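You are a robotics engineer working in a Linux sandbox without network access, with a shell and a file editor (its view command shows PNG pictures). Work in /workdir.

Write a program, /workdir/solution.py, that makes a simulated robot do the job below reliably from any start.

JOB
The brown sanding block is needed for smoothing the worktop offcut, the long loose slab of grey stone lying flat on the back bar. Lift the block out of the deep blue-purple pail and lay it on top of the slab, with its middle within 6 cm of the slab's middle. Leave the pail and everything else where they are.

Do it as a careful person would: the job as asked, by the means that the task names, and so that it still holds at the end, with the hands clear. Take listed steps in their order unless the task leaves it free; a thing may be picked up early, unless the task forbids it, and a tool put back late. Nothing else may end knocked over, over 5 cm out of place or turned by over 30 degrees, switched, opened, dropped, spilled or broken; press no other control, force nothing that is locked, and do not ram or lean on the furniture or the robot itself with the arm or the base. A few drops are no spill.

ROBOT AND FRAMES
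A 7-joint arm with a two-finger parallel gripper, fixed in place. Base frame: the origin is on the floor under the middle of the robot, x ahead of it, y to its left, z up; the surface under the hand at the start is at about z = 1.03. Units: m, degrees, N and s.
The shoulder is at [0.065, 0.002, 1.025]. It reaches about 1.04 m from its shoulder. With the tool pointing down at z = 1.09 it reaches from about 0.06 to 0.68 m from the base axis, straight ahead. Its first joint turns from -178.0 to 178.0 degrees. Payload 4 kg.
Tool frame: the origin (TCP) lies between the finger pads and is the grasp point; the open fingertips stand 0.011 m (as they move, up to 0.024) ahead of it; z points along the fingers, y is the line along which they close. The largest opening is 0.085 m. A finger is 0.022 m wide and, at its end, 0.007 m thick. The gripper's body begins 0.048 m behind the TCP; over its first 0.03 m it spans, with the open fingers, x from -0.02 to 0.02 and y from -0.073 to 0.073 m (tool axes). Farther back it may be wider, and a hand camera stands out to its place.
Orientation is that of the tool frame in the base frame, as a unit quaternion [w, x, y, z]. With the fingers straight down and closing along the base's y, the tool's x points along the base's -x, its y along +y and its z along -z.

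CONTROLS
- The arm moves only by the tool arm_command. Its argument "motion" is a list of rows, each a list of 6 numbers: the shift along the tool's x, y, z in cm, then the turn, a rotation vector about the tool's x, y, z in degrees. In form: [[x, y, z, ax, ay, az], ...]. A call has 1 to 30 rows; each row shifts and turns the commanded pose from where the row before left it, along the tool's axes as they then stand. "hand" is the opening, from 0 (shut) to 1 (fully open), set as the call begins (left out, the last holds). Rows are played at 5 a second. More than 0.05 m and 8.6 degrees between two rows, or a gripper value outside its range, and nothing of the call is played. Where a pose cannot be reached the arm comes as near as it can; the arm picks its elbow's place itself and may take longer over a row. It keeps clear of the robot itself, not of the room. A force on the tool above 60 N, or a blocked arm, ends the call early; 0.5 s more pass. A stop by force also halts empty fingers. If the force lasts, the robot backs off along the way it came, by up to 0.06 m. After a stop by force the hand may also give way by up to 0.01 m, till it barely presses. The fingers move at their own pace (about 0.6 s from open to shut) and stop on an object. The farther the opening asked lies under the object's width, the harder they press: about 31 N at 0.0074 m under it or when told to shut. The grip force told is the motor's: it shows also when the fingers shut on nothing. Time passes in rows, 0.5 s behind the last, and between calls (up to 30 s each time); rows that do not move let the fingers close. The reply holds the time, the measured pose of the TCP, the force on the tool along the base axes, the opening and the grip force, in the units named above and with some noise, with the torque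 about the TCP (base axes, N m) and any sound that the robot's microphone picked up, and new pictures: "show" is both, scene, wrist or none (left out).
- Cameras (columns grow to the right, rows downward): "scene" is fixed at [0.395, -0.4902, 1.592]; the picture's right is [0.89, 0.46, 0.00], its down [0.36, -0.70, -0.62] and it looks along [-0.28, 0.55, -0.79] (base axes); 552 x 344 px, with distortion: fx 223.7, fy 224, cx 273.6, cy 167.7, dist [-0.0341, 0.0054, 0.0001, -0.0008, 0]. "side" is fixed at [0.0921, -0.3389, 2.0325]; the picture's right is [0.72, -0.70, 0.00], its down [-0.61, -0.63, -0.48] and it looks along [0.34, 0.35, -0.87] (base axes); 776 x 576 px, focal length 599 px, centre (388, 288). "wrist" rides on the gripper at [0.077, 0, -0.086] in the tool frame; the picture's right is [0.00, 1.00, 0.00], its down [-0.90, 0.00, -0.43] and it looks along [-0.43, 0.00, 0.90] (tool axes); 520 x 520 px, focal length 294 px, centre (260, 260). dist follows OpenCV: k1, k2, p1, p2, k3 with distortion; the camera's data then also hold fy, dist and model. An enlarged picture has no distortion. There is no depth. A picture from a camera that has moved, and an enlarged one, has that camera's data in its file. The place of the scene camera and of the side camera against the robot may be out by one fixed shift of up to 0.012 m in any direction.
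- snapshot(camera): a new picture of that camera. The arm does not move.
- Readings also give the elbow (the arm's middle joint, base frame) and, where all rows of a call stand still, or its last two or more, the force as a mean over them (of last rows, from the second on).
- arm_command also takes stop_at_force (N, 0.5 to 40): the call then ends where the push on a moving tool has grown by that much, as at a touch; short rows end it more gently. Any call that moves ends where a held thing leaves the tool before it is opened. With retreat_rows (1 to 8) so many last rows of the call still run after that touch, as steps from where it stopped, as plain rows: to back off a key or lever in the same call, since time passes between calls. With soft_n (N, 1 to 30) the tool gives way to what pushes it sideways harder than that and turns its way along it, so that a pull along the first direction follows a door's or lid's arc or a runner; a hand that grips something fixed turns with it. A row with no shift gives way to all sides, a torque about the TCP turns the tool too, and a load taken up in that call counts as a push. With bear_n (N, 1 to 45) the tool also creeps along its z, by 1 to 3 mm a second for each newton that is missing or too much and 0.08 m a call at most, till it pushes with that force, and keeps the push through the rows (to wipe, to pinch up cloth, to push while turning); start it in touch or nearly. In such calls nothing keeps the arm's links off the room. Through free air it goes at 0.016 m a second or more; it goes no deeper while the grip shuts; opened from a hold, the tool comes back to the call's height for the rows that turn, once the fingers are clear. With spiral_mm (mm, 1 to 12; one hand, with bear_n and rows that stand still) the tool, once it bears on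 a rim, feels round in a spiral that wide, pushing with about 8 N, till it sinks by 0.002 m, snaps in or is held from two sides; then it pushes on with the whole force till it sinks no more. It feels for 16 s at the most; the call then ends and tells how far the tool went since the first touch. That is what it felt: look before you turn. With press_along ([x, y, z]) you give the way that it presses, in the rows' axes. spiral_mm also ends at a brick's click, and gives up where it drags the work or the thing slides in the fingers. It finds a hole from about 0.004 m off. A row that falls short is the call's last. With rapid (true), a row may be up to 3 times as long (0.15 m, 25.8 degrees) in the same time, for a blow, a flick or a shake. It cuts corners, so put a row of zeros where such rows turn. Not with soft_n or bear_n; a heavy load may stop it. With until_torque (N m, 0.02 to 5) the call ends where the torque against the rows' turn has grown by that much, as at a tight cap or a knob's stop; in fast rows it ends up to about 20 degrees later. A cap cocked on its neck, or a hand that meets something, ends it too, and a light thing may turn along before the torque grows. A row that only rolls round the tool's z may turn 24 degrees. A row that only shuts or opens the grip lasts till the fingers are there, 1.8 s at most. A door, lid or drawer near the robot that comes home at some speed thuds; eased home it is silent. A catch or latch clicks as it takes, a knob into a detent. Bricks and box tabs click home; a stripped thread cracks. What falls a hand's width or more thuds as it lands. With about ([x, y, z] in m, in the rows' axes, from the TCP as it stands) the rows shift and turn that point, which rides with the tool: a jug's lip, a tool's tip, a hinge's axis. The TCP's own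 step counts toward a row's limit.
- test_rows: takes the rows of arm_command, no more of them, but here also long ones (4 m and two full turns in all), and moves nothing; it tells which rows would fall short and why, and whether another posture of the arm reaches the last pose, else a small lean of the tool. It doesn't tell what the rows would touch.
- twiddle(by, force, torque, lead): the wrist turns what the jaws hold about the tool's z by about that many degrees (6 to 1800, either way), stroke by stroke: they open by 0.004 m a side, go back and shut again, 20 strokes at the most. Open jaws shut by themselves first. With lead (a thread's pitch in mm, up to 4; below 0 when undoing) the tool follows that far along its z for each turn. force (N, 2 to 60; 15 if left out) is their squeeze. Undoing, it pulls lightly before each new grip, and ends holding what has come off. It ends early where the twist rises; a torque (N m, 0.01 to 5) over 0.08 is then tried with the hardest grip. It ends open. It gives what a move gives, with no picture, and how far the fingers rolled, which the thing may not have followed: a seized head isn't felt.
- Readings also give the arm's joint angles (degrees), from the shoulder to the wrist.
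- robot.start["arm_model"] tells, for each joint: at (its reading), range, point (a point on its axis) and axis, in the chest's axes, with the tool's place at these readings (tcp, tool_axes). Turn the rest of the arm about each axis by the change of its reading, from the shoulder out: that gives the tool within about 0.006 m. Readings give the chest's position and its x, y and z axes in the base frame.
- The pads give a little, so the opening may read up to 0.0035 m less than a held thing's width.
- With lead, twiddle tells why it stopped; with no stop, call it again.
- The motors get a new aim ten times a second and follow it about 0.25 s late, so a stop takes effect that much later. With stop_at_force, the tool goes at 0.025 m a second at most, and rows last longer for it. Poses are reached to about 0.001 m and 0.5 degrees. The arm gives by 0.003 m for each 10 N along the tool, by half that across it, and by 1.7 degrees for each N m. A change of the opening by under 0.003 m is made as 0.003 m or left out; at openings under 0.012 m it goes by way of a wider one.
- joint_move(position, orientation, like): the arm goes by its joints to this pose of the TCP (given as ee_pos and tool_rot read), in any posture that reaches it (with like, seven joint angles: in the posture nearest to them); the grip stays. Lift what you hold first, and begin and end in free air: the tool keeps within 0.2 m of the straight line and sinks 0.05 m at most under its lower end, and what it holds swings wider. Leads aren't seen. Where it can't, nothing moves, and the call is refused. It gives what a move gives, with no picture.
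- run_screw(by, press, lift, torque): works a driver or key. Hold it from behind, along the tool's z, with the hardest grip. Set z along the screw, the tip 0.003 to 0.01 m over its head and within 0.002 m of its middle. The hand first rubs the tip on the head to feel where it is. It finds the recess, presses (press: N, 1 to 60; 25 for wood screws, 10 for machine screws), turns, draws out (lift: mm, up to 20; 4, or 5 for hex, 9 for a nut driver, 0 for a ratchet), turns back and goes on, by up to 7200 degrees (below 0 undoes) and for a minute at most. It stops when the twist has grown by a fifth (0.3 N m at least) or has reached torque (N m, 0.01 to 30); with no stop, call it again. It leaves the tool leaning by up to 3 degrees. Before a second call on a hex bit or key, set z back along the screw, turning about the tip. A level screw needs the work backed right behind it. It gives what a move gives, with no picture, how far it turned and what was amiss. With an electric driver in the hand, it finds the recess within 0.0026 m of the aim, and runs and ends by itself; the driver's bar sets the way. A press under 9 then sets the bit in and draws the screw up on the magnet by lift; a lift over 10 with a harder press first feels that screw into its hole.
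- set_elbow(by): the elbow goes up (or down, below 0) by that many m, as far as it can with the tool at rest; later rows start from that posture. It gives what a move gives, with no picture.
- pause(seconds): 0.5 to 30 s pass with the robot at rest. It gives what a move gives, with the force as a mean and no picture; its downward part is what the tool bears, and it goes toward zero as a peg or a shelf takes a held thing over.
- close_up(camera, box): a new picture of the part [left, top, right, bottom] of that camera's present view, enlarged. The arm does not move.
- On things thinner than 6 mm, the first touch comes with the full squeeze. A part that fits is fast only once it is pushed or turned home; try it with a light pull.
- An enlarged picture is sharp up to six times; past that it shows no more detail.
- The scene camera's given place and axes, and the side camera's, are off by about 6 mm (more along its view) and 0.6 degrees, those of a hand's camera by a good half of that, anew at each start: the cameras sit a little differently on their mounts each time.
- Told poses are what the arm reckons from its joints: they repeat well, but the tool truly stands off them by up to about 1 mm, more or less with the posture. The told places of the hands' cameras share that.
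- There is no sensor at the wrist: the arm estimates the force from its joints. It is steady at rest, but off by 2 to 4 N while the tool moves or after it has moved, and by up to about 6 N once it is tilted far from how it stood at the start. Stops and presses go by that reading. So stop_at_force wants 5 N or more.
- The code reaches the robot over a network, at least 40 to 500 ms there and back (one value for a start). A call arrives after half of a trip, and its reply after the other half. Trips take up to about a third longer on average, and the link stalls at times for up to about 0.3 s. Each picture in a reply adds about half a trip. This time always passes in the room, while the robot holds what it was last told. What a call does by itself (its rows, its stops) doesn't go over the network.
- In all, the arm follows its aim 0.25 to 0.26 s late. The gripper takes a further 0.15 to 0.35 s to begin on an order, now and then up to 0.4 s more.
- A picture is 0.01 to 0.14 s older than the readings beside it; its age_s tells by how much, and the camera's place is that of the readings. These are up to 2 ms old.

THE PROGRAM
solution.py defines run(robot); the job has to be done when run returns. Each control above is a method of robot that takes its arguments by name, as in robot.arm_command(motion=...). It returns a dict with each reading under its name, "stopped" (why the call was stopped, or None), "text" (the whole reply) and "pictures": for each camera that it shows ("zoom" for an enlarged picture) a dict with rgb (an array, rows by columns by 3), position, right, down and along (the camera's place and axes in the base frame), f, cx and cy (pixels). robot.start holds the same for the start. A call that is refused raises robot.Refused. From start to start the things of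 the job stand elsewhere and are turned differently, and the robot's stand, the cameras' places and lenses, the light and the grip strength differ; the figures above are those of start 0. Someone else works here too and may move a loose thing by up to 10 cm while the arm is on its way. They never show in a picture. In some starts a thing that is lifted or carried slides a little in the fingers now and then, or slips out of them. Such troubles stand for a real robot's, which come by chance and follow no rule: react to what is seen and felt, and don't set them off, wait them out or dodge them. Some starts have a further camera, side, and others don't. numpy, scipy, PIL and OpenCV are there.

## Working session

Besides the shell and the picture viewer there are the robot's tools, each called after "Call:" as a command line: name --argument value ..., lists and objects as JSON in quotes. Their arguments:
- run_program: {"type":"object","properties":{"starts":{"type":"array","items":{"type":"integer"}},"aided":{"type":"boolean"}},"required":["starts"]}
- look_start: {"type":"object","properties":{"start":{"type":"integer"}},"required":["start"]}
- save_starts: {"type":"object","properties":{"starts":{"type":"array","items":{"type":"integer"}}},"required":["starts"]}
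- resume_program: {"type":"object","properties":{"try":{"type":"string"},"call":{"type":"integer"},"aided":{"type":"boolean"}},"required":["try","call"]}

Start 0 reads:
time: 0.0
ee_pos: [0.376, -0.018, 1.221]
tool_rot: [0.001, 0.0, 1.0, 0.001]
contact_force: [0.0, 0.0, 0.0]
ft_torque: [0.0, 0.0, 0.0]
finger_gap: 0.0851
gripper_force: 0.1
joint angles: [107.9, -24.7, 71.8, 74.0, 25.3, 112.0, 152.2]
elbow: [0.1221, -0.1589, 1.41]
chest position: [0.0, -0.0001, 1.0248]
chest axes: [[1.0, 0.0, 0.0], [0.0, 1.0, 0.0], [0.0, 0.0, 1.0]]
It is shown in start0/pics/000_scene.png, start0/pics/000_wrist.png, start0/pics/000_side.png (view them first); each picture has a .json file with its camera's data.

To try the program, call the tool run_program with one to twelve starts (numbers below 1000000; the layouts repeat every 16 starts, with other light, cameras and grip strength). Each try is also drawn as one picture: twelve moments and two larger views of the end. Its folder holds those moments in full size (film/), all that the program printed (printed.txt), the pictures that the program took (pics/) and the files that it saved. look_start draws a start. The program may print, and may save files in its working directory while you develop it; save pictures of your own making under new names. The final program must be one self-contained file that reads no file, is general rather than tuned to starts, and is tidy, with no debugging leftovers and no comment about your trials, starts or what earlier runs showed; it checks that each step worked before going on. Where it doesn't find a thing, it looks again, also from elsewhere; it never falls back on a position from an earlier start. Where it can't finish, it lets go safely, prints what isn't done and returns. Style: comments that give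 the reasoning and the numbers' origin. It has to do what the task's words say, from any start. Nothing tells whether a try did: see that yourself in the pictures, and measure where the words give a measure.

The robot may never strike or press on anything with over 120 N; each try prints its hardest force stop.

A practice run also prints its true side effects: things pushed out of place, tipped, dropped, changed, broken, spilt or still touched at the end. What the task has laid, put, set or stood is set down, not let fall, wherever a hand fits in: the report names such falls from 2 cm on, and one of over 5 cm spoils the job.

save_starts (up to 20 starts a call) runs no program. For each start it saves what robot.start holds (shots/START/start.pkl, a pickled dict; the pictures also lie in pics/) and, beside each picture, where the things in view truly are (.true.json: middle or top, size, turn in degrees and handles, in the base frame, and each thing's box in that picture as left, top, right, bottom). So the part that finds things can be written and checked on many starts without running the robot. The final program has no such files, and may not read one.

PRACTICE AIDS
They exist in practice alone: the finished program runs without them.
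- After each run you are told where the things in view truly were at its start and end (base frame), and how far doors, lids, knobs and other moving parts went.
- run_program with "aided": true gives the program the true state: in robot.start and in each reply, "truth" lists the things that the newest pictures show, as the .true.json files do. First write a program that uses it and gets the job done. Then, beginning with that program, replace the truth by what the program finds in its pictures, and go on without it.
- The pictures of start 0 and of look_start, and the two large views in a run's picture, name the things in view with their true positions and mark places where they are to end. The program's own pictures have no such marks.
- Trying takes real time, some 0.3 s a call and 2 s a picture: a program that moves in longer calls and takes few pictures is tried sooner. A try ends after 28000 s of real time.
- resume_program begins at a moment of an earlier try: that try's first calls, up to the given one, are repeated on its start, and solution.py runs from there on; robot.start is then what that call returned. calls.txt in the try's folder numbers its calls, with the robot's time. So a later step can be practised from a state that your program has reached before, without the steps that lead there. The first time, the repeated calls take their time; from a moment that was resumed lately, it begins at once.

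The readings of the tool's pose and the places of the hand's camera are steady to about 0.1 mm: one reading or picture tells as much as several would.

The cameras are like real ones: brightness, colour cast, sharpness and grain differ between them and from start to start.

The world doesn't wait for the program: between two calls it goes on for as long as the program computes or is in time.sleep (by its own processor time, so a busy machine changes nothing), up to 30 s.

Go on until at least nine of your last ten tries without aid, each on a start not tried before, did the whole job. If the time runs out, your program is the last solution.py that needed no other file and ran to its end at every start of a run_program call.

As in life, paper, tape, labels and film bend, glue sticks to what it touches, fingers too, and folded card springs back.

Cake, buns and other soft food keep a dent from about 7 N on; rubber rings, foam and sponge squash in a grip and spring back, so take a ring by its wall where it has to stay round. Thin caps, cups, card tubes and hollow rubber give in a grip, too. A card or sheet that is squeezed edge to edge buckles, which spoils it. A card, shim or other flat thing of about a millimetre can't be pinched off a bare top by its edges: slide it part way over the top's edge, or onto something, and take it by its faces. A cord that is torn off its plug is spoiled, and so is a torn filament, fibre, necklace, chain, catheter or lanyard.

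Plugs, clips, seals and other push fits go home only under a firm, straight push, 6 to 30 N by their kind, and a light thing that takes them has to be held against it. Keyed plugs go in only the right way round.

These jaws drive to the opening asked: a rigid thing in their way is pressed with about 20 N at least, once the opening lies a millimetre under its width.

```bash
cd /workdir; ls -laR . | head -50; for f in start0/pics/*.json; do echo $f; cat $f; echo; done; python3 -c "import cv2, scipy, numpy; print(cv2.__version__, scipy.__version__, numpy.__version__)"; nproc; free -g
```

```text
.:
total 16
drwxr-xr-x  4 agent agent 4096 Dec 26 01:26 .
drwxr-xr-x 22 root  root  4096 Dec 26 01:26 ..
drwxr-xr-x  2 agent agent 4096 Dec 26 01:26 pics
drwxr-xr-x  3 agent agent 4096 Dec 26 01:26 start0

./pics:
total 8
drwxr-xr-x 2 agent agent 4096 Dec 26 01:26 .
drwxr-xr-x 4 agent agent 4096 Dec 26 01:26 ..

./start0:
total 12
drwxr-xr-x 3 agent agent 4096 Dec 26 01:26 .
drwxr-xr-x 4 agent agent 4096 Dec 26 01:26 ..
drwxr-xr-x 2 agent agent 4096 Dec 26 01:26 pics

./start0/pics:
total 1248
drwxr-xr-x 2 agent agent   4096 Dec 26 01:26 .
drwxr-xr-x 3 agent agent   4096 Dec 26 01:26 ..
-rw-r--r-- 1 agent agent    272 Jan  1  1970 000_scene.json
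-rw-r--r-- 1 agent agent 266541 Jan  1  1970 000_scene.png
-rw-r--r-- 1 agent agent    197 Jan  1  1970 000_side.json
-rw-r--r-- 1 agent agent 679907 Jan  1  1970 000_side.png
-rw-r--r-- 1 agent agent    195 Jan  1  1970 000_wrist.json
-rw-r--r-- 1 agent agent 303783 Jan  1  1970 000_wrist.png
start0/pics/000_scene.json
{"position": [0.395, -0.4902, 1.592], "right": [0.8898, 0.4563, 0.0], "down": [0.3587, -0.6995, -0.6181], "along": [-0.282, 0.55, -0.7861], "f": 223.7, "cx": 273.6, "cy": 167.7, "fy": 224.0, "dist": [-0.0341, 0.0054, 0.0001, -0.0008, 0], "model": "radial", "age_s": 0.132}
start0/pics/000_side.json
{"position": [0.0921, -0.3389, 2.0325], "right": [0.7184, -0.6956, 0.0], "down": [-0.6085, -0.6285, -0.4846], "along": [0.3371, 0.3482, -0.8747], "f": 599.1, "cx": 388.0, "cy": 288.0, "age_s": 0.1}
start0/pics/000_wrist.json
{"position": [0.2998, -0.0185, 1.3065], "right": [0.0004, 1.0, 0.0013], "down": [0.9022, -0.0009, 0.4312], "along": [0.4313, 0.001, -0.9022], "f": 293.6, "cx": 260.0, "cy": 260.0, "age_s": 0.106}
4.12.0 1.16.1 2.3.5
2
               total        used        free      shared  buff/cache   available
Mem:               3           0           3           0           0           3
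Swap:              0           0           0
```

View /workdir/start0/pics/000_scene.png

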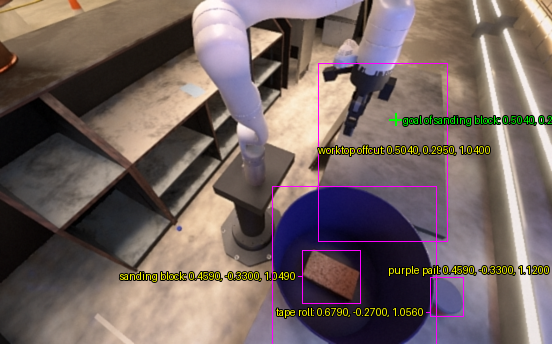

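View /workdir/start0/pics/000_wrist.png

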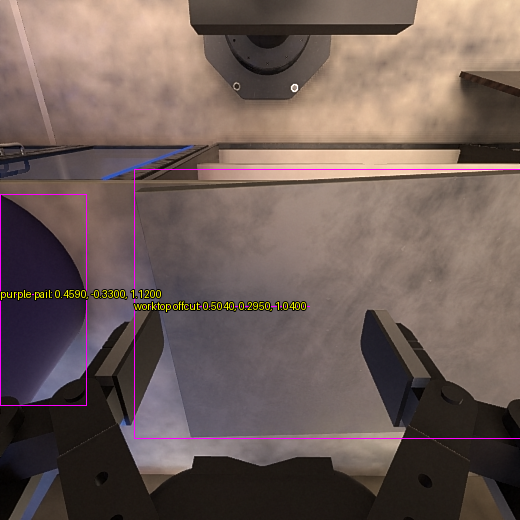

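View /workdir/start0/pics/000_side.png

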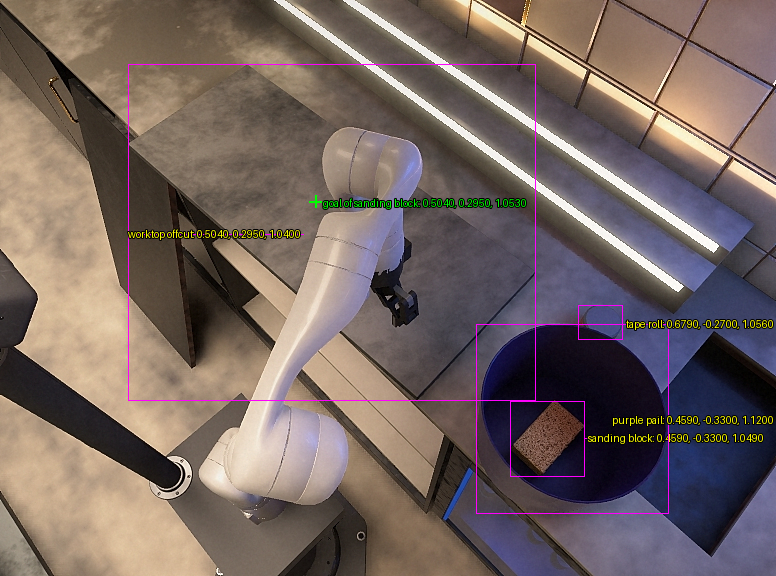

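Call:
save_starts --starts '[0,1,2,3,4,5,6,7,8,9,10,11,12,13,14,15]'

```text
shots/0: start.pkl, pics/000_scene.true.json, pics/000_wrist.true.json, pics/000_side.true.json
shots/1: start.pkl, pics/000_scene.true.json, pics/000_wrist.true.json, pics/000_side.true.json
shots/2: start.pkl, pics/000_scene.true.json, pics/000_wrist.true.json, pics/000_side.true.json
shots/3: start.pkl, pics/000_scene.true.json, pics/000_wrist.true.json, pics/000_side.true.json
start 4: the simulator could not run this start; take another
shots/5: start.pkl, pics/000_scene.true.json, pics/000_wrist.true.json, pics/000_side.true.json
shots/6: start.pkl, pics/000_scene.true.json, pics/000_wrist.true.json, pics/000_side.true.json
shots/7: start.pkl, pics/000_scene.true.json, pics/000_wrist.true.json, pics/000_side.true.json
shots/8: start.pkl, pics/000_scene.true.json, pics/000_wrist.true.json, pics/000_side.true.json
shots/9: start.pkl, pics/000_scene.true.json, pics/000_wrist.true.json, pics/000_side.true.json
shots/10: start.pkl, pics/000_scene.true.json, pics/000_wrist.true.json, pics/000_side.true.json
shots/11: start.pkl, pics/000_scene.true.json, pics/000_wrist.true.json, pics/000_side.true.json
shots/12: start.pkl, pics/000_scene.true.json, pics/000_wrist.true.json, pics/000_side.true.json
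shots/13: start.pkl, pics/000_scene.true.json, pics/000_wrist.true.json, pics/000_side.true.json
shots/14: start.pkl, pics/000_scene.true.json, pics/000_wrist.true.json, pics/000_side.true.json
shots/15: start.pkl, pics/000_scene.true.json, pics/000_wrist.true.json, pics/000_side.true.json
```

```bash
cd /workdir; ls shots/0 shots/0/pics; cat shots/0/pics/*.true.json; python3 -c "
import pickle
s=pickle.load(open('shots/0/start.pkl','rb'))
for k,v in s.items():
    if k=='pictures':
        for c,p in v.items(): print(c,{a:(b if a!='rgb' else b.shape) for a,b in p.items()})
    else: print(k,repr(v))
"
```

```text
shots/0:
pics
start.pkl

shots/0/pics:
000_scene.json
000_scene.png
000_scene.true.json
000_side.json
000_side.png
000_side.true.json
000_wrist.json
000_wrist.png
000_wrist.true.json
{"time_s": 0.0, "things": [{"name": "sanding block", "centre": [0.459, -0.33, 1.049], "size": [0.11, 0.062, 0.03], "yaw": 0.0, "tilt": 0, "foot_top_z": [1.034, 1.064], "box": [302, 250, 360, 303]}, {"name": "worktop offcut", "centre": [0.504, 0.295, 1.04], "size": [0.34, 0.84, 0.02], "yaw": 3.0, "tilt": 0, "foot_top_z": [1.03, 1.05], "box": [318, 63, 447, 241]}, {"name": "purple pail", "centre": [0.459, -0.33, 1.12], "size": [0.26, 0.247, 0.18], "yaw": 0.0, "tilt": 0, "foot_top_z": [1.03, 1.21], "box": [272, 186, 436, 352]}, {"name": "tape roll", "centre": [0.679, -0.27, 1.056], "size": [0.066, 0.066, 0.053], "yaw": 0.0, "tilt": 0, "foot_top_z": [1.03, 1.083], "box": [430, 277, 463, 316]}]}{"time_s": 0.0, "things": [{"name": "sanding block", "centre": [0.459, -0.33, 1.049], "size": [0.11, 0.062, 0.03], "yaw": 0.0, "tilt": 0, "foot_top_z": [1.034, 1.064], "box": [510, 401, 584, 476]}, {"name": "worktop offcut", "centre": [0.504, 0.295, 1.04], "size": [0.34, 0.84, 0.02], "yaw": 3.0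, "tilt": 0, "foot_top_z": [1.03, 1.05], "box": [128, 64, 535, 400]}, {"name": "purple pail", "centre": [0.459, -0.33, 1.12], "size": [0.26, 0.247, 0.18], "yaw": 0.0, "tilt": 0, "foot_top_z": [1.03, 1.21], "box": [476, 324, 668, 513]}, {"name": "tape roll", "centre": [0.679, -0.27, 1.056], "size": [0.066, 0.066, 0.053], "yaw": 0.0, "tilt": 0, "foot_top_z": [1.03, 1.083], "box": [578, 305, 622, 339]}]}{"time_s": 0.0, "things": [{"name": "sanding block", "centre": [0.459, -0.33, 1.049], "size": [0.11, 0.062, 0.03], "yaw": 0.0, "tilt": 0, "foot_top_z": [1.034, 1.064]}, {"name": "worktop offcut", "centre": [0.504, 0.295, 1.04], "size": [0.34, 0.84, 0.02], "yaw": 3.0, "tilt": 0, "foot_top_z": [1.03, 1.05], "box": [134, 169, 520, 438]}, {"name": "purple pail", "centre": [0.459, -0.33, 1.12], "size": [0.26, 0.247, 0.18], "yaw": 0.0, "tilt": 0, "foot_top_z": [1.03, 1.21], "box": [0, 194, 86, 405]}, {"name": "tape roll", "centre": [0.679, -0.27, 1.056], "size": [0.066, 0.066, 0.053], "yaw": 0.0, "tilt": 0, "foot_top_z": [1.03, 1.083]}]}stopped None
text 'time: 0.0\nee_pos: [0.376, -0.018, 1.221]\ntool_rot: [0.001, 0.0, 1.0, 0.001]\ncontact_force: [0.0, 0.0, 0.0]\nft_torque: [0.0, 0.0, 0.0]\nfinger_gap: 0.0851\ngripper_force: 0.1\njoint angles: [107.9, -24.7, 71.8, 74.0, 25.3, 112.0, 152.2]\nelbow: [0.1221, -0.1589, 1.41]\nchest position: [0.0, -0.0001, 1.0248]\nchest axes: [[1.0, 0.0, 0.0], [0.0, 1.0, 0.0], [0.0, 0.0, 1.0]]'
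time 0.0
ee_pos [0.376, -0.018, 1.221]
tool_rot [0.001, 0.0, 1.0, 0.001]
contact_force [0.0, 0.0, 0.0]
ft_torque [0.0, 0.0, 0.0]
finger_gap 0.0851
gripper_force 0.1
joint angles [107.9, -24.7, 71.8, 74.0, 25.3, 112.0, 152.2]
elbow [0.1221, -0.1589, 1.41]
chest position [0.0, -0.0001, 1.0248]
chest axes [[1.0, 0.0, 0.0], [0.0, 1.0, 0.0], [0.0, 0.0, 1.0]]
scene {'position': array([ 0.395 , -0.4902,  1.592 ]), 'right': array([0.8898, 0.4563, 0.    ]), 'down': array([ 0.3587, -0.6995, -0.6181]), 'along': array([-0.282 ,  0.55  , -0.7861]), 'f': 223.7, 'cx': 273.6, 'cy': 167.7, 'fy': 224.0, 'dist': array([-0.0341,  0.0054,  0.0001, -0.0008,  0.    ]), 'model': 'radial', 'age_s': 0.132, 'rgb': (344, 552, 3)}
wrist {'position': array([ 0.2998, -0.0185,  1.3065]), 'right': array([4.0e-04, 1.0e+00, 1.3e-03]), 'down': array([ 9.022e-01, -9.000e-04,  4.312e-01]), 'along': array([ 0.4313,  0.001 , -0.9022]), 'f': 293.6, 'cx': 260.0, 'cy': 260.0, 'age_s': 0.106, 'rgb': (520, 520, 3)}
side {'position': array([ 0.0921, -0.3389,  2.0325]), 'right': array([ 0.7184, -0.6956,  0.    ]), 'down': array([-0.6085, -0.6285, -0.4846]), 'along': array([ 0.3371,  0.3482, -0.8747]), 'f': 599.1, 'cx': 388.0, 'cy': 288.0, 'age_s': 0.1, 'rgb': (576, 776, 3)}
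arm_model {'at': [107.95, -24.68, 71.78, 73.98, 25.33, 112.02, 152.21], 'range': [[-175.0, 175.0], [-126.0, 126.0], [-175.0, 175.0], [2.0, 145.0], [-175.0, 175.0], [-117.0, 117.0], [-175.0, 175.0]], 'point': [[0.06, 0.0, -0.1284], [0.0651, 0.0017, 0.0], [0.0982, -0.0799, 0.1912], [0.1217, -0.1589, 0.3849], [0.289, -0.0643, 0.4658], [0.3758, -0.0185, 0.5057], [0.3759, -0.0182, 0.3382]], 'axis': [[0.0, 0.0, 1.0], [-0.9513, -0.3082, 0.0], [-0.1287, 0.3972, -0.9087], [-0.5634, 0.7248, 0.3966], [-0.8199, -0.4315, -0.3763], [-0.4658, 0.8849, 0.0003], [-0.0012, -0.0009, 1.0]], 'slides': [False, False, False, False, False, False, False], 'tcp': [0.3761, -0.018, 0.1962], 'tool_axes': [[-1.0, 0.0005, -0.0012], [0.0005, 1.0, 0.0009], [0.0012, 0.0009, -1.0]]}
```

```bash
cd /workdir; cat > summ.py <<'E'
import pickle,json,glob,os,sys,numpy as np
for n in sorted(int(x) for x in os.listdir('shots')):
    if not os.path.exists(f'shots/{n}/start.pkl'): continue
    s=pickle.load(open(f'shots/{n}/start.pkl','rb'))
    print(n,s['ee_pos'],s['tool_rot'],s['chest position'],s['joint angles'],list(s['pictures']))
    for c,p in s['pictures'].items(): print('   ',c,p['position'],p['along'],p['f'],p['rgb'].shape)
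    T={}
    for f in glob.glob(f'shots/{n}/pics/*.true.json'):
        for t in json.load(open(f))['things']: T[t['name']]=t
    for t in T.values(): print('      ',t['name'],t['centre'],t['size'],t['yaw'],t['tilt'],t['foot_top_z'])
E
python3 summ.py
```

```text
0 [0.376, -0.018, 1.221] [0.001, 0.0, 1.0, 0.001] [0.0, -0.0001, 1.0248] [107.9, -24.7, 71.8, 74.0, 25.3, 112.0, 152.2] ['scene', 'wrist', 'side']
    scene [ 0.395  -0.4902  1.592 ] [-0.282   0.55   -0.7861] 223.7 (344, 552, 3)
    wrist [ 0.2998 -0.0185  1.3065] [ 0.4313  0.001  -0.9022] 293.6 (520, 520, 3)
    side [ 0.0921 -0.3389  2.0325] [ 0.3371  0.3482 -0.8747] 599.1 (576, 776, 3)
       sanding block [0.459, -0.33, 1.049] [0.11, 0.062, 0.03] 0.0 0 [1.034, 1.064]
       worktop offcut [0.504, 0.295, 1.04] [0.34, 0.84, 0.02] 3.0 0 [1.03, 1.05]
       purple pail [0.459, -0.33, 1.12] [0.26, 0.247, 0.18] 0.0 0 [1.03, 1.21]
       tape roll [0.679, -0.27, 1.056] [0.066, 0.066, 0.053] 0.0 0 [1.03, 1.083]
1 [0.2556, 0.2757, 1.221] [0.0, 0.001, 1.0, 0.0] [-0.0001, -0.0001, 1.0248] [59.0, 4.8, 5.2, 69.3, -0.5, 106.0, 126.1] ['scene', 'wrist', 'side']
    scene [ 0.3919 -0.492   1.7523] [-0.4527  0.4482 -0.7708] 270.5 (344, 552, 3)
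    wrist [0.1782 0.2755 1.3067] [ 4.309e-01 -7.000e-04 -9.024e-01] 293.6 (520, 520, 3)
    side [ 0.6624 -0.5224  1.816 ] [-0.2769  0.6358 -0.7205] 705.1 (576, 776, 3)
       sanding block [0.49, -0.2, 1.049] [0.11, 0.062, 0.03] 0.0 0 [1.034, 1.064]
       worktop offcut [0.501, 0.374, 1.04] [0.34, 0.84, 0.02] -6.0 0 [1.03, 1.05]
2 [0.3488, -0.1407, 1.2208] [0.0, 0.0, 1.0, 0.0] [0.0002, 0.0001, 1.0246] [2.2, 2.0, 30.3, 72.5, -1.1, 105.8, -152.2] ['scene', 'wrist', 'side']
    scene [ 0.4058 -0.4948  1.75  ] [ 0.3257  0.2927 -0.899 ] 289.0 (344, 552, 3)
    wrist [ 0.2727 -0.141   1.3064] [ 4.301e-01  8.000e-04 -9.028e-01] 293.6 (520, 520, 3)
    side [ 0.6638 -0.2634  2.0715] [-0.1782  0.4599 -0.8699] 704.6 (576, 776, 3)
       sanding block [0.54, -0.089, 1.049] [0.11, 0.062, 0.03] 0.0 0 [1.034, 1.064]
       worktop offcut [0.556, 0.549, 1.04] [0.34, 0.84, 0.02] -171.0 0 [1.03, 1.05]
       purple pail [0.54, -0.089, 1.12] [0.26, 0.247, 0.18] 0.0 0 [1.03, 1.21]
3 [0.3764, 0.0131, 1.2209] [0.001, 0.0, 1.0, 0.001] [-0.0001, 0.0001, 1.0249] [110.1, -20.7, 75.5, 74.0, 21.4, 109.9, 152.1] ['scene', 'wrist', 'side']
    scene [ 0.411  -0.4941  1.7532] [ 0.6126  0.3313 -0.7176] 237.4 (344, 552, 3)
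    wrist [0.2998 0.0133 1.3068] [ 0.4306  0.0021 -0.9025] 293.6 (520, 520, 3)
    side [ 0.5873 -0.5017  1.8807] [-0.1484  0.651  -0.7445] 635.4 (576, 776, 3)
       sanding block [0.54, -0.163, 1.049] [0.11, 0.062, 0.03] 0.0 0 [1.034, 1.064]
       worktop offcut [0.599, 0.526, 1.04] [0.34, 0.84, 0.02] 3.0 0 [1.03, 1.05]
       purple pail [0.54, -0.163, 1.12] [0.26, 0.247, 0.18] 0.0 0 [1.03, 1.21]
       tape roll [0.76, -0.103, 1.056] [0.066, 0.066, 0.053] 0.0 0 [1.03, 1.083]
5 [0.3117, 0.2108, 1.2458] [0.001, -0.001, 1.0, 0.001] [-0.0, -0.0001, 1.0248] [39.7, 4.6, 0.0, 64.7, 0.0, 110.6, 140.4] ['scene', 'wrist', 'side']
    scene [ 0.4101 -0.4928  1.7532] [ 0.5674  0.4032 -0.718 ] 229.3 (344, 552, 3)
    wrist [0.2352 0.2098 1.3315] [ 0.4316  0.0039 -0.9021] 293.6 (520, 520, 3)
    side [ 0.6865 -0.3255  1.9845] [-0.2675  0.4689 -0.8418] 698.4 (576, 776, 3)
       sanding block [0.49, -0.147, 1.049] [0.11, 0.062, 0.03] 0.0 0 [1.034, 1.064]
       worktop offcut [0.53, 0.453, 1.04] [0.34, 0.84, 0.02] 0.0 0 [1.03, 1.05]
       purple pail [0.49, -0.147, 1.12] [0.26, 0.247, 0.18] 0.0 0 [1.03, 1.21]
6 [0.2297, 0.2979, 1.2207] [0.0, 0.0, 1.0, 0.0] [0.0001, 0.0001, 1.0249] [62.5, 5.5, 2.8, 68.5, -0.3, 106.0, 120.2] ['scene', 'wrist', 'side']
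    scene [ 0.4089 -0.4919  1.7528] [ 0.5018  0.45   -0.7387] 229.1 (344, 552, 3)
    wrist [0.153  0.2987 1.3064] [ 0.4303  0.0014 -0.9027] 293.6 (520, 520, 3)
    side [ 0.8054 -0.3936  1.904 ] [-0.3179  0.6154 -0.7213] 667.7 (576, 776, 3)
       sanding block [0.59, -0.064, 1.049] [0.11, 0.062, 0.03] 0.0 0 [1.034, 1.064]
       worktop offcut [0.548, 0.703, 1.04] [0.34, 0.84, 0.02] -175.0 0 [1.03, 1.05]
7 [0.3627, -0.0999, 1.2435] [0.0, 0.0, 1.0, 0.0] [0.0, -0.0001, 1.0247] [22.9, 2.8, 45.4, 67.9, -2.1, 110.1, -158.3] ['scene', 'wrist', 'side']
    scene [ 0.4062 -0.4886  1.7537] [ 0.3493  0.6367 -0.6874] 283.8 (344, 552, 3)
    wrist [ 0.2864 -0.0998  1.329 ] [ 4.315e-01 -2.000e-04 -9.021e-01] 293.6 (520, 520, 3)
    side [ 0.644  -0.6569  2.2132] [-0.1205  0.5979 -0.7925] 791.3 (576, 776, 3)
       sanding block [0.54, -0.167, 1.049] [0.11, 0.062, 0.03] 0.0 0 [1.034, 1.064]
       worktop offcut [0.607, 0.478, 1.04] [0.34, 0.84, 0.02] -3.0 0 [1.03, 1.05]
       purple pail [0.54, -0.167, 1.12] [0.26, 0.247, 0.18] 0.0 0 [1.03, 1.21]
       tape roll [0.76, -0.107, 1.056] [0.066, 0.066, 0.053] 0.0 0 [1.03, 1.083]
8 [0.4161, 0.1953, 1.2211] [0.0, 0.001, 1.0, 0.0] [0.0, -0.0001, 1.0247] [17.4, 15.8, -17.6, 56.3, 5.0, 108.5, 147.2] ['scene', 'wrist', 'side']
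    scene [ 0.4097 -0.491   1.5941] [ 0.5449  0.5067 -0.668 ] 248.7 (344, 552, 3)
    wrist [0.3401 0.1951 1.307 ] [ 4.311e-01 -4.000e-04 -9.023e-01] 293.6 (520, 520, 3)
    side [ 0.7789 -0.262   2.1324] [-0.2176  0.4002 -0.8902] 683.9 (576, 776, 3)
       sanding block [0.59, -0.183, 1.049] [0.11, 0.062, 0.03] 0.0 0 [1.034, 1.064]
       worktop offcut [0.59, 0.553, 1.04] [0.34, 0.84, 0.02] -13.0 0 [1.03, 1.05]
       purple pail [0.59, -0.183, 1.12] [0.26, 0.247, 0.18] 0.0 0 [1.03, 1.21]
9 [0.3121, -0.2106, 1.2215] [0.0, -0.001, 1.0, -0.001] [-0.0001, -0.0, 1.0249] [-17.7, 3.0, 24.4, 71.3, -1.1, 105.8, -138.1] ['scene', 'wrist', 'side']
    scene [ 0.3974 -0.4898  1.7516] [-0.143   0.5733 -0.8068] 263.1 (344, 552, 3)
    wrist [ 0.2354 -0.2096  1.3073] [ 0.4315 -0.0036 -0.9021] 293.6 (520, 520, 3)
    side [ 0.5519 -0.6066  1.7755] [-0.1619  0.7038 -0.6917] 681.5 (576, 776, 3)
       sanding block [0.482, -0.23, 1.049] [0.11, 0.062, 0.03] 0.0 0 [1.034, 1.064]
       worktop offcut [0.58, 0.342, 1.04] [0.34, 0.84, 0.02] -5.0 0 [1.03, 1.05]
       purple pail [0.482, -0.23, 1.12] [0.26, 0.247, 0.18] 0.0 0 [1.03, 1.21]
       tape roll [0.702, -0.17, 1.056] [0.066, 0.066, 0.053] 0.0 0 [1.03, 1.083]
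10 [0.3761, -0.0305, 1.2212] [0.001, 0.002, 1.0, 0.0] [0.0, -0.0, 1.0248] [107.5, -26.4, 70.4, 73.8, 27.1, 113.0, 152.0] ['scene', 'wrist', 'side']
    scene [ 0.4089 -0.4905  1.7537] [ 0.4986  0.533  -0.6837] 304.9 (344, 552, 3)
    wrist [ 0.2987 -0.0304  1.3067] [ 4.325e-01 -5.000e-04 -9.017e-01] 293.6 (520, 520, 3)
    side [ 0.8832 -0.6272  2.2083] [-0.2562  0.5325 -0.8067] 791.3 (576, 776, 3)
       sanding block [0.59, -0.24, 1.049] [0.11, 0.062, 0.03] 0.0 0 [1.034, 1.064]
       worktop offcut [0.63, 0.36, 1.04] [0.34, 0.84, 0.02] 0.0 0 [1.03, 1.05]
       purple pail [0.59, -0.24, 1.12] [0.26, 0.247, 0.18] 0.0 0 [1.03, 1.21]
11 [0.339, 0.3103, 1.2204] [-0.001, 0.0, 1.0, -0.001] [-0.0002, 0.0002, 1.0249] [49.2, 16.6, 2.2, 54.5, -0.6, 109.1, 132.7] ['scene', 'wrist', 'side']
    scene [ 0.2282 -0.491   1.7529] [ 0.4586  0.5034 -0.7323] 303.2 (344, 552, 3)
    wrist [0.2617 0.3101 1.3065] [ 0.4286 -0.0028 -0.9035] 293.6 (520, 520, 3)
    side [ 0.6714 -0.5064  1.8991] [-0.2702  0.5468 -0.7925] 667.8 (576, 776, 3)
       sanding block [0.489, -0.28, 1.049] [0.11, 0.062, 0.03] 0.0 0 [1.034, 1.064]
       worktop offcut [0.502, 0.321, 1.04] [0.34, 0.84, 0.02] -3.0 0 [1.03, 1.05]
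12 [0.3578, 0.2885, 1.2207] [0.0, 0.001, 1.0, 0.0] [0.0001, 0.0, 1.0247] [44.9, 16.2, 1.5, 55.0, -0.5, 108.9, 136.4] ['scene', 'wrist', 'side']
    scene [ 0.3962 -0.4878  1.7535] [-0.215   0.6846 -0.6965] 305.0 (344, 552, 3)
    wrist [0.2811 0.2892 1.3065] [ 0.4286 -0.0017 -0.9035] 293.6 (520, 520, 3)
    side [ 0.5104 -0.3643  1.9241] [-0.0068  0.5991 -0.8007] 649.0 (576, 776, 3)
       sanding block [0.59, -0.072, 1.049] [0.11, 0.062, 0.03] 0.0 0 [1.034, 1.064]
       worktop offcut [0.682, 0.508, 1.04] [0.34, 0.84, 0.02] 1.0 0 [1.03, 1.05]
       purple pail [0.59, -0.072, 1.12] [0.26, 0.247, 0.18] 0.0 0 [1.03, 1.21]
13 [0.3748, 0.0401, 1.2216] [0.002, 0.001, 1.0, -0.001] [-0.0, -0.0001, 1.0247] [115.7, -21.3, 74.9, 73.8, 22.2, 110.3, 146.1] ['scene', 'wrist', 'side']
    scene [ 0.4083 -0.4914  1.7527] [ 0.4637  0.4776 -0.7463] 282.4 (344, 552, 3)
    wrist [0.2976 0.0412 1.3071] [ 0.4333 -0.0028 -0.9013] 293.6 (520, 520, 3)
    side [ 0.6238 -0.5857  1.7924] [-0.2411  0.6943 -0.6781] 677.6 (576, 776, 3)
       sanding block [0.49, -0.208, 1.049] [0.11, 0.062, 0.03] 0.0 0 [1.034, 1.064]
       worktop offcut [0.509, 0.443, 1.04] [0.34, 0.84, 0.02] -172.0 0 [1.03, 1.05]
       purple pail [0.49, -0.208, 1.12] [0.26, 0.247, 0.18] 0.0 0 [1.03, 1.21]
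       tape roll [0.71, -0.148, 1.056] [0.066, 0.066, 0.053] 0.0 0 [1.03, 1.083]
14 [0.365, -0.0894, 1.2209] [0.0, 0.0, 1.0, 0.0] [0.0, -0.0001, 1.0248] [4.5, 1.6, 22.3, 72.8, -0.7, 105.7, -162.4] ['scene', 'wrist', 'side']
    scene [ 0.3966 -0.4959  1.749 ] [-0.1897  0.2305 -0.9544] 224.2 (344, 552, 3)
    wrist [ 0.2885 -0.0904  1.3067] [ 0.4292  0.0013 -0.9033] 293.6 (520, 520, 3)
    side [ 0.1087 -0.3181  1.9671] [ 0.3778  0.4004 -0.8348] 669.3 (576, 776, 3)
       sanding block [0.54, -0.246, 1.049] [0.11, 0.062, 0.03] 0.0 0 [1.034, 1.064]
       worktop offcut [0.501, 0.329, 1.04] [0.34, 0.84, 0.02] -6.0 0 [1.03, 1.05]
       purple pail [0.54, -0.246, 1.12] [0.26, 0.247, 0.18] 0.0 0 [1.03, 1.21]
       tape roll [0.76, -0.186, 1.056] [0.066, 0.066, 0.053] 0.0 0 [1.03, 1.083]
15 [0.2619, 0.2702, 1.267] [0.0, 0.0, 1.0, 0.0] [-0.0, -0.0, 1.0249] [53.4, 7.2, 0.5, 57.5, -0.1, 115.2, 127.1] ['scene', 'wrist', 'side']
    scene [ 0.3923 -0.4945  1.7509] [-0.4313  0.3085 -0.8478] 241.0 (344, 552, 3)
    wrist [0.1851 0.2708 1.3527] [ 4.315e-01  8.000e-04 -9.022e-01] 293.6 (520, 520, 3)
    side [ 0.7177 -0.4404  1.9147] [-0.2644  0.5326 -0.804 ] 699.0 (576, 776, 3)
       sanding block [0.54, -0.214, 1.049] [0.11, 0.062, 0.03] 0.0 0 [1.034, 1.064]
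       worktop offcut [0.58, 0.386, 1.04] [0.34, 0.84, 0.02] 0.0 0 [1.03, 1.05]
```

```bash
cd /workdir; mkdir -p my; cat > mont.py <<'E'
import pickle,os,sys,numpy as np,cv2
ns=[n for n in sorted(int(x) for x in os.listdir('shots')) if os.path.exists(f'shots/{n}/start.pkl')]
for cam,(w,h) in dict(scene=(500,330),wrist=(400,400),side=(500,375)).items():
    ims=[]
    for n in ns[:16]:
        s=pickle.load(open(f'shots/{n}/start.pkl','rb'))
        im=cv2.resize(s['pictures'][cam]['rgb'],(w,h),interpolation=cv2.INTER_AREA)[:,:,::-1].copy() if cam in s['pictures'] else np.zeros((h,w,3),np.uint8)
        cv2.putText(im,str(n),(5,20),0,0.7,(0,255,0),2); ims.append(im)
    while len(ims)%4: ims.append(ims[0]*0)
    cv2.imwrite(f'my/m_{cam}.png',np.vstack([np.hstack(ims[i:i+4]) for i in range(0,len(ims),4)]))
E
python3 mont.py
```

```text
(no output)
```

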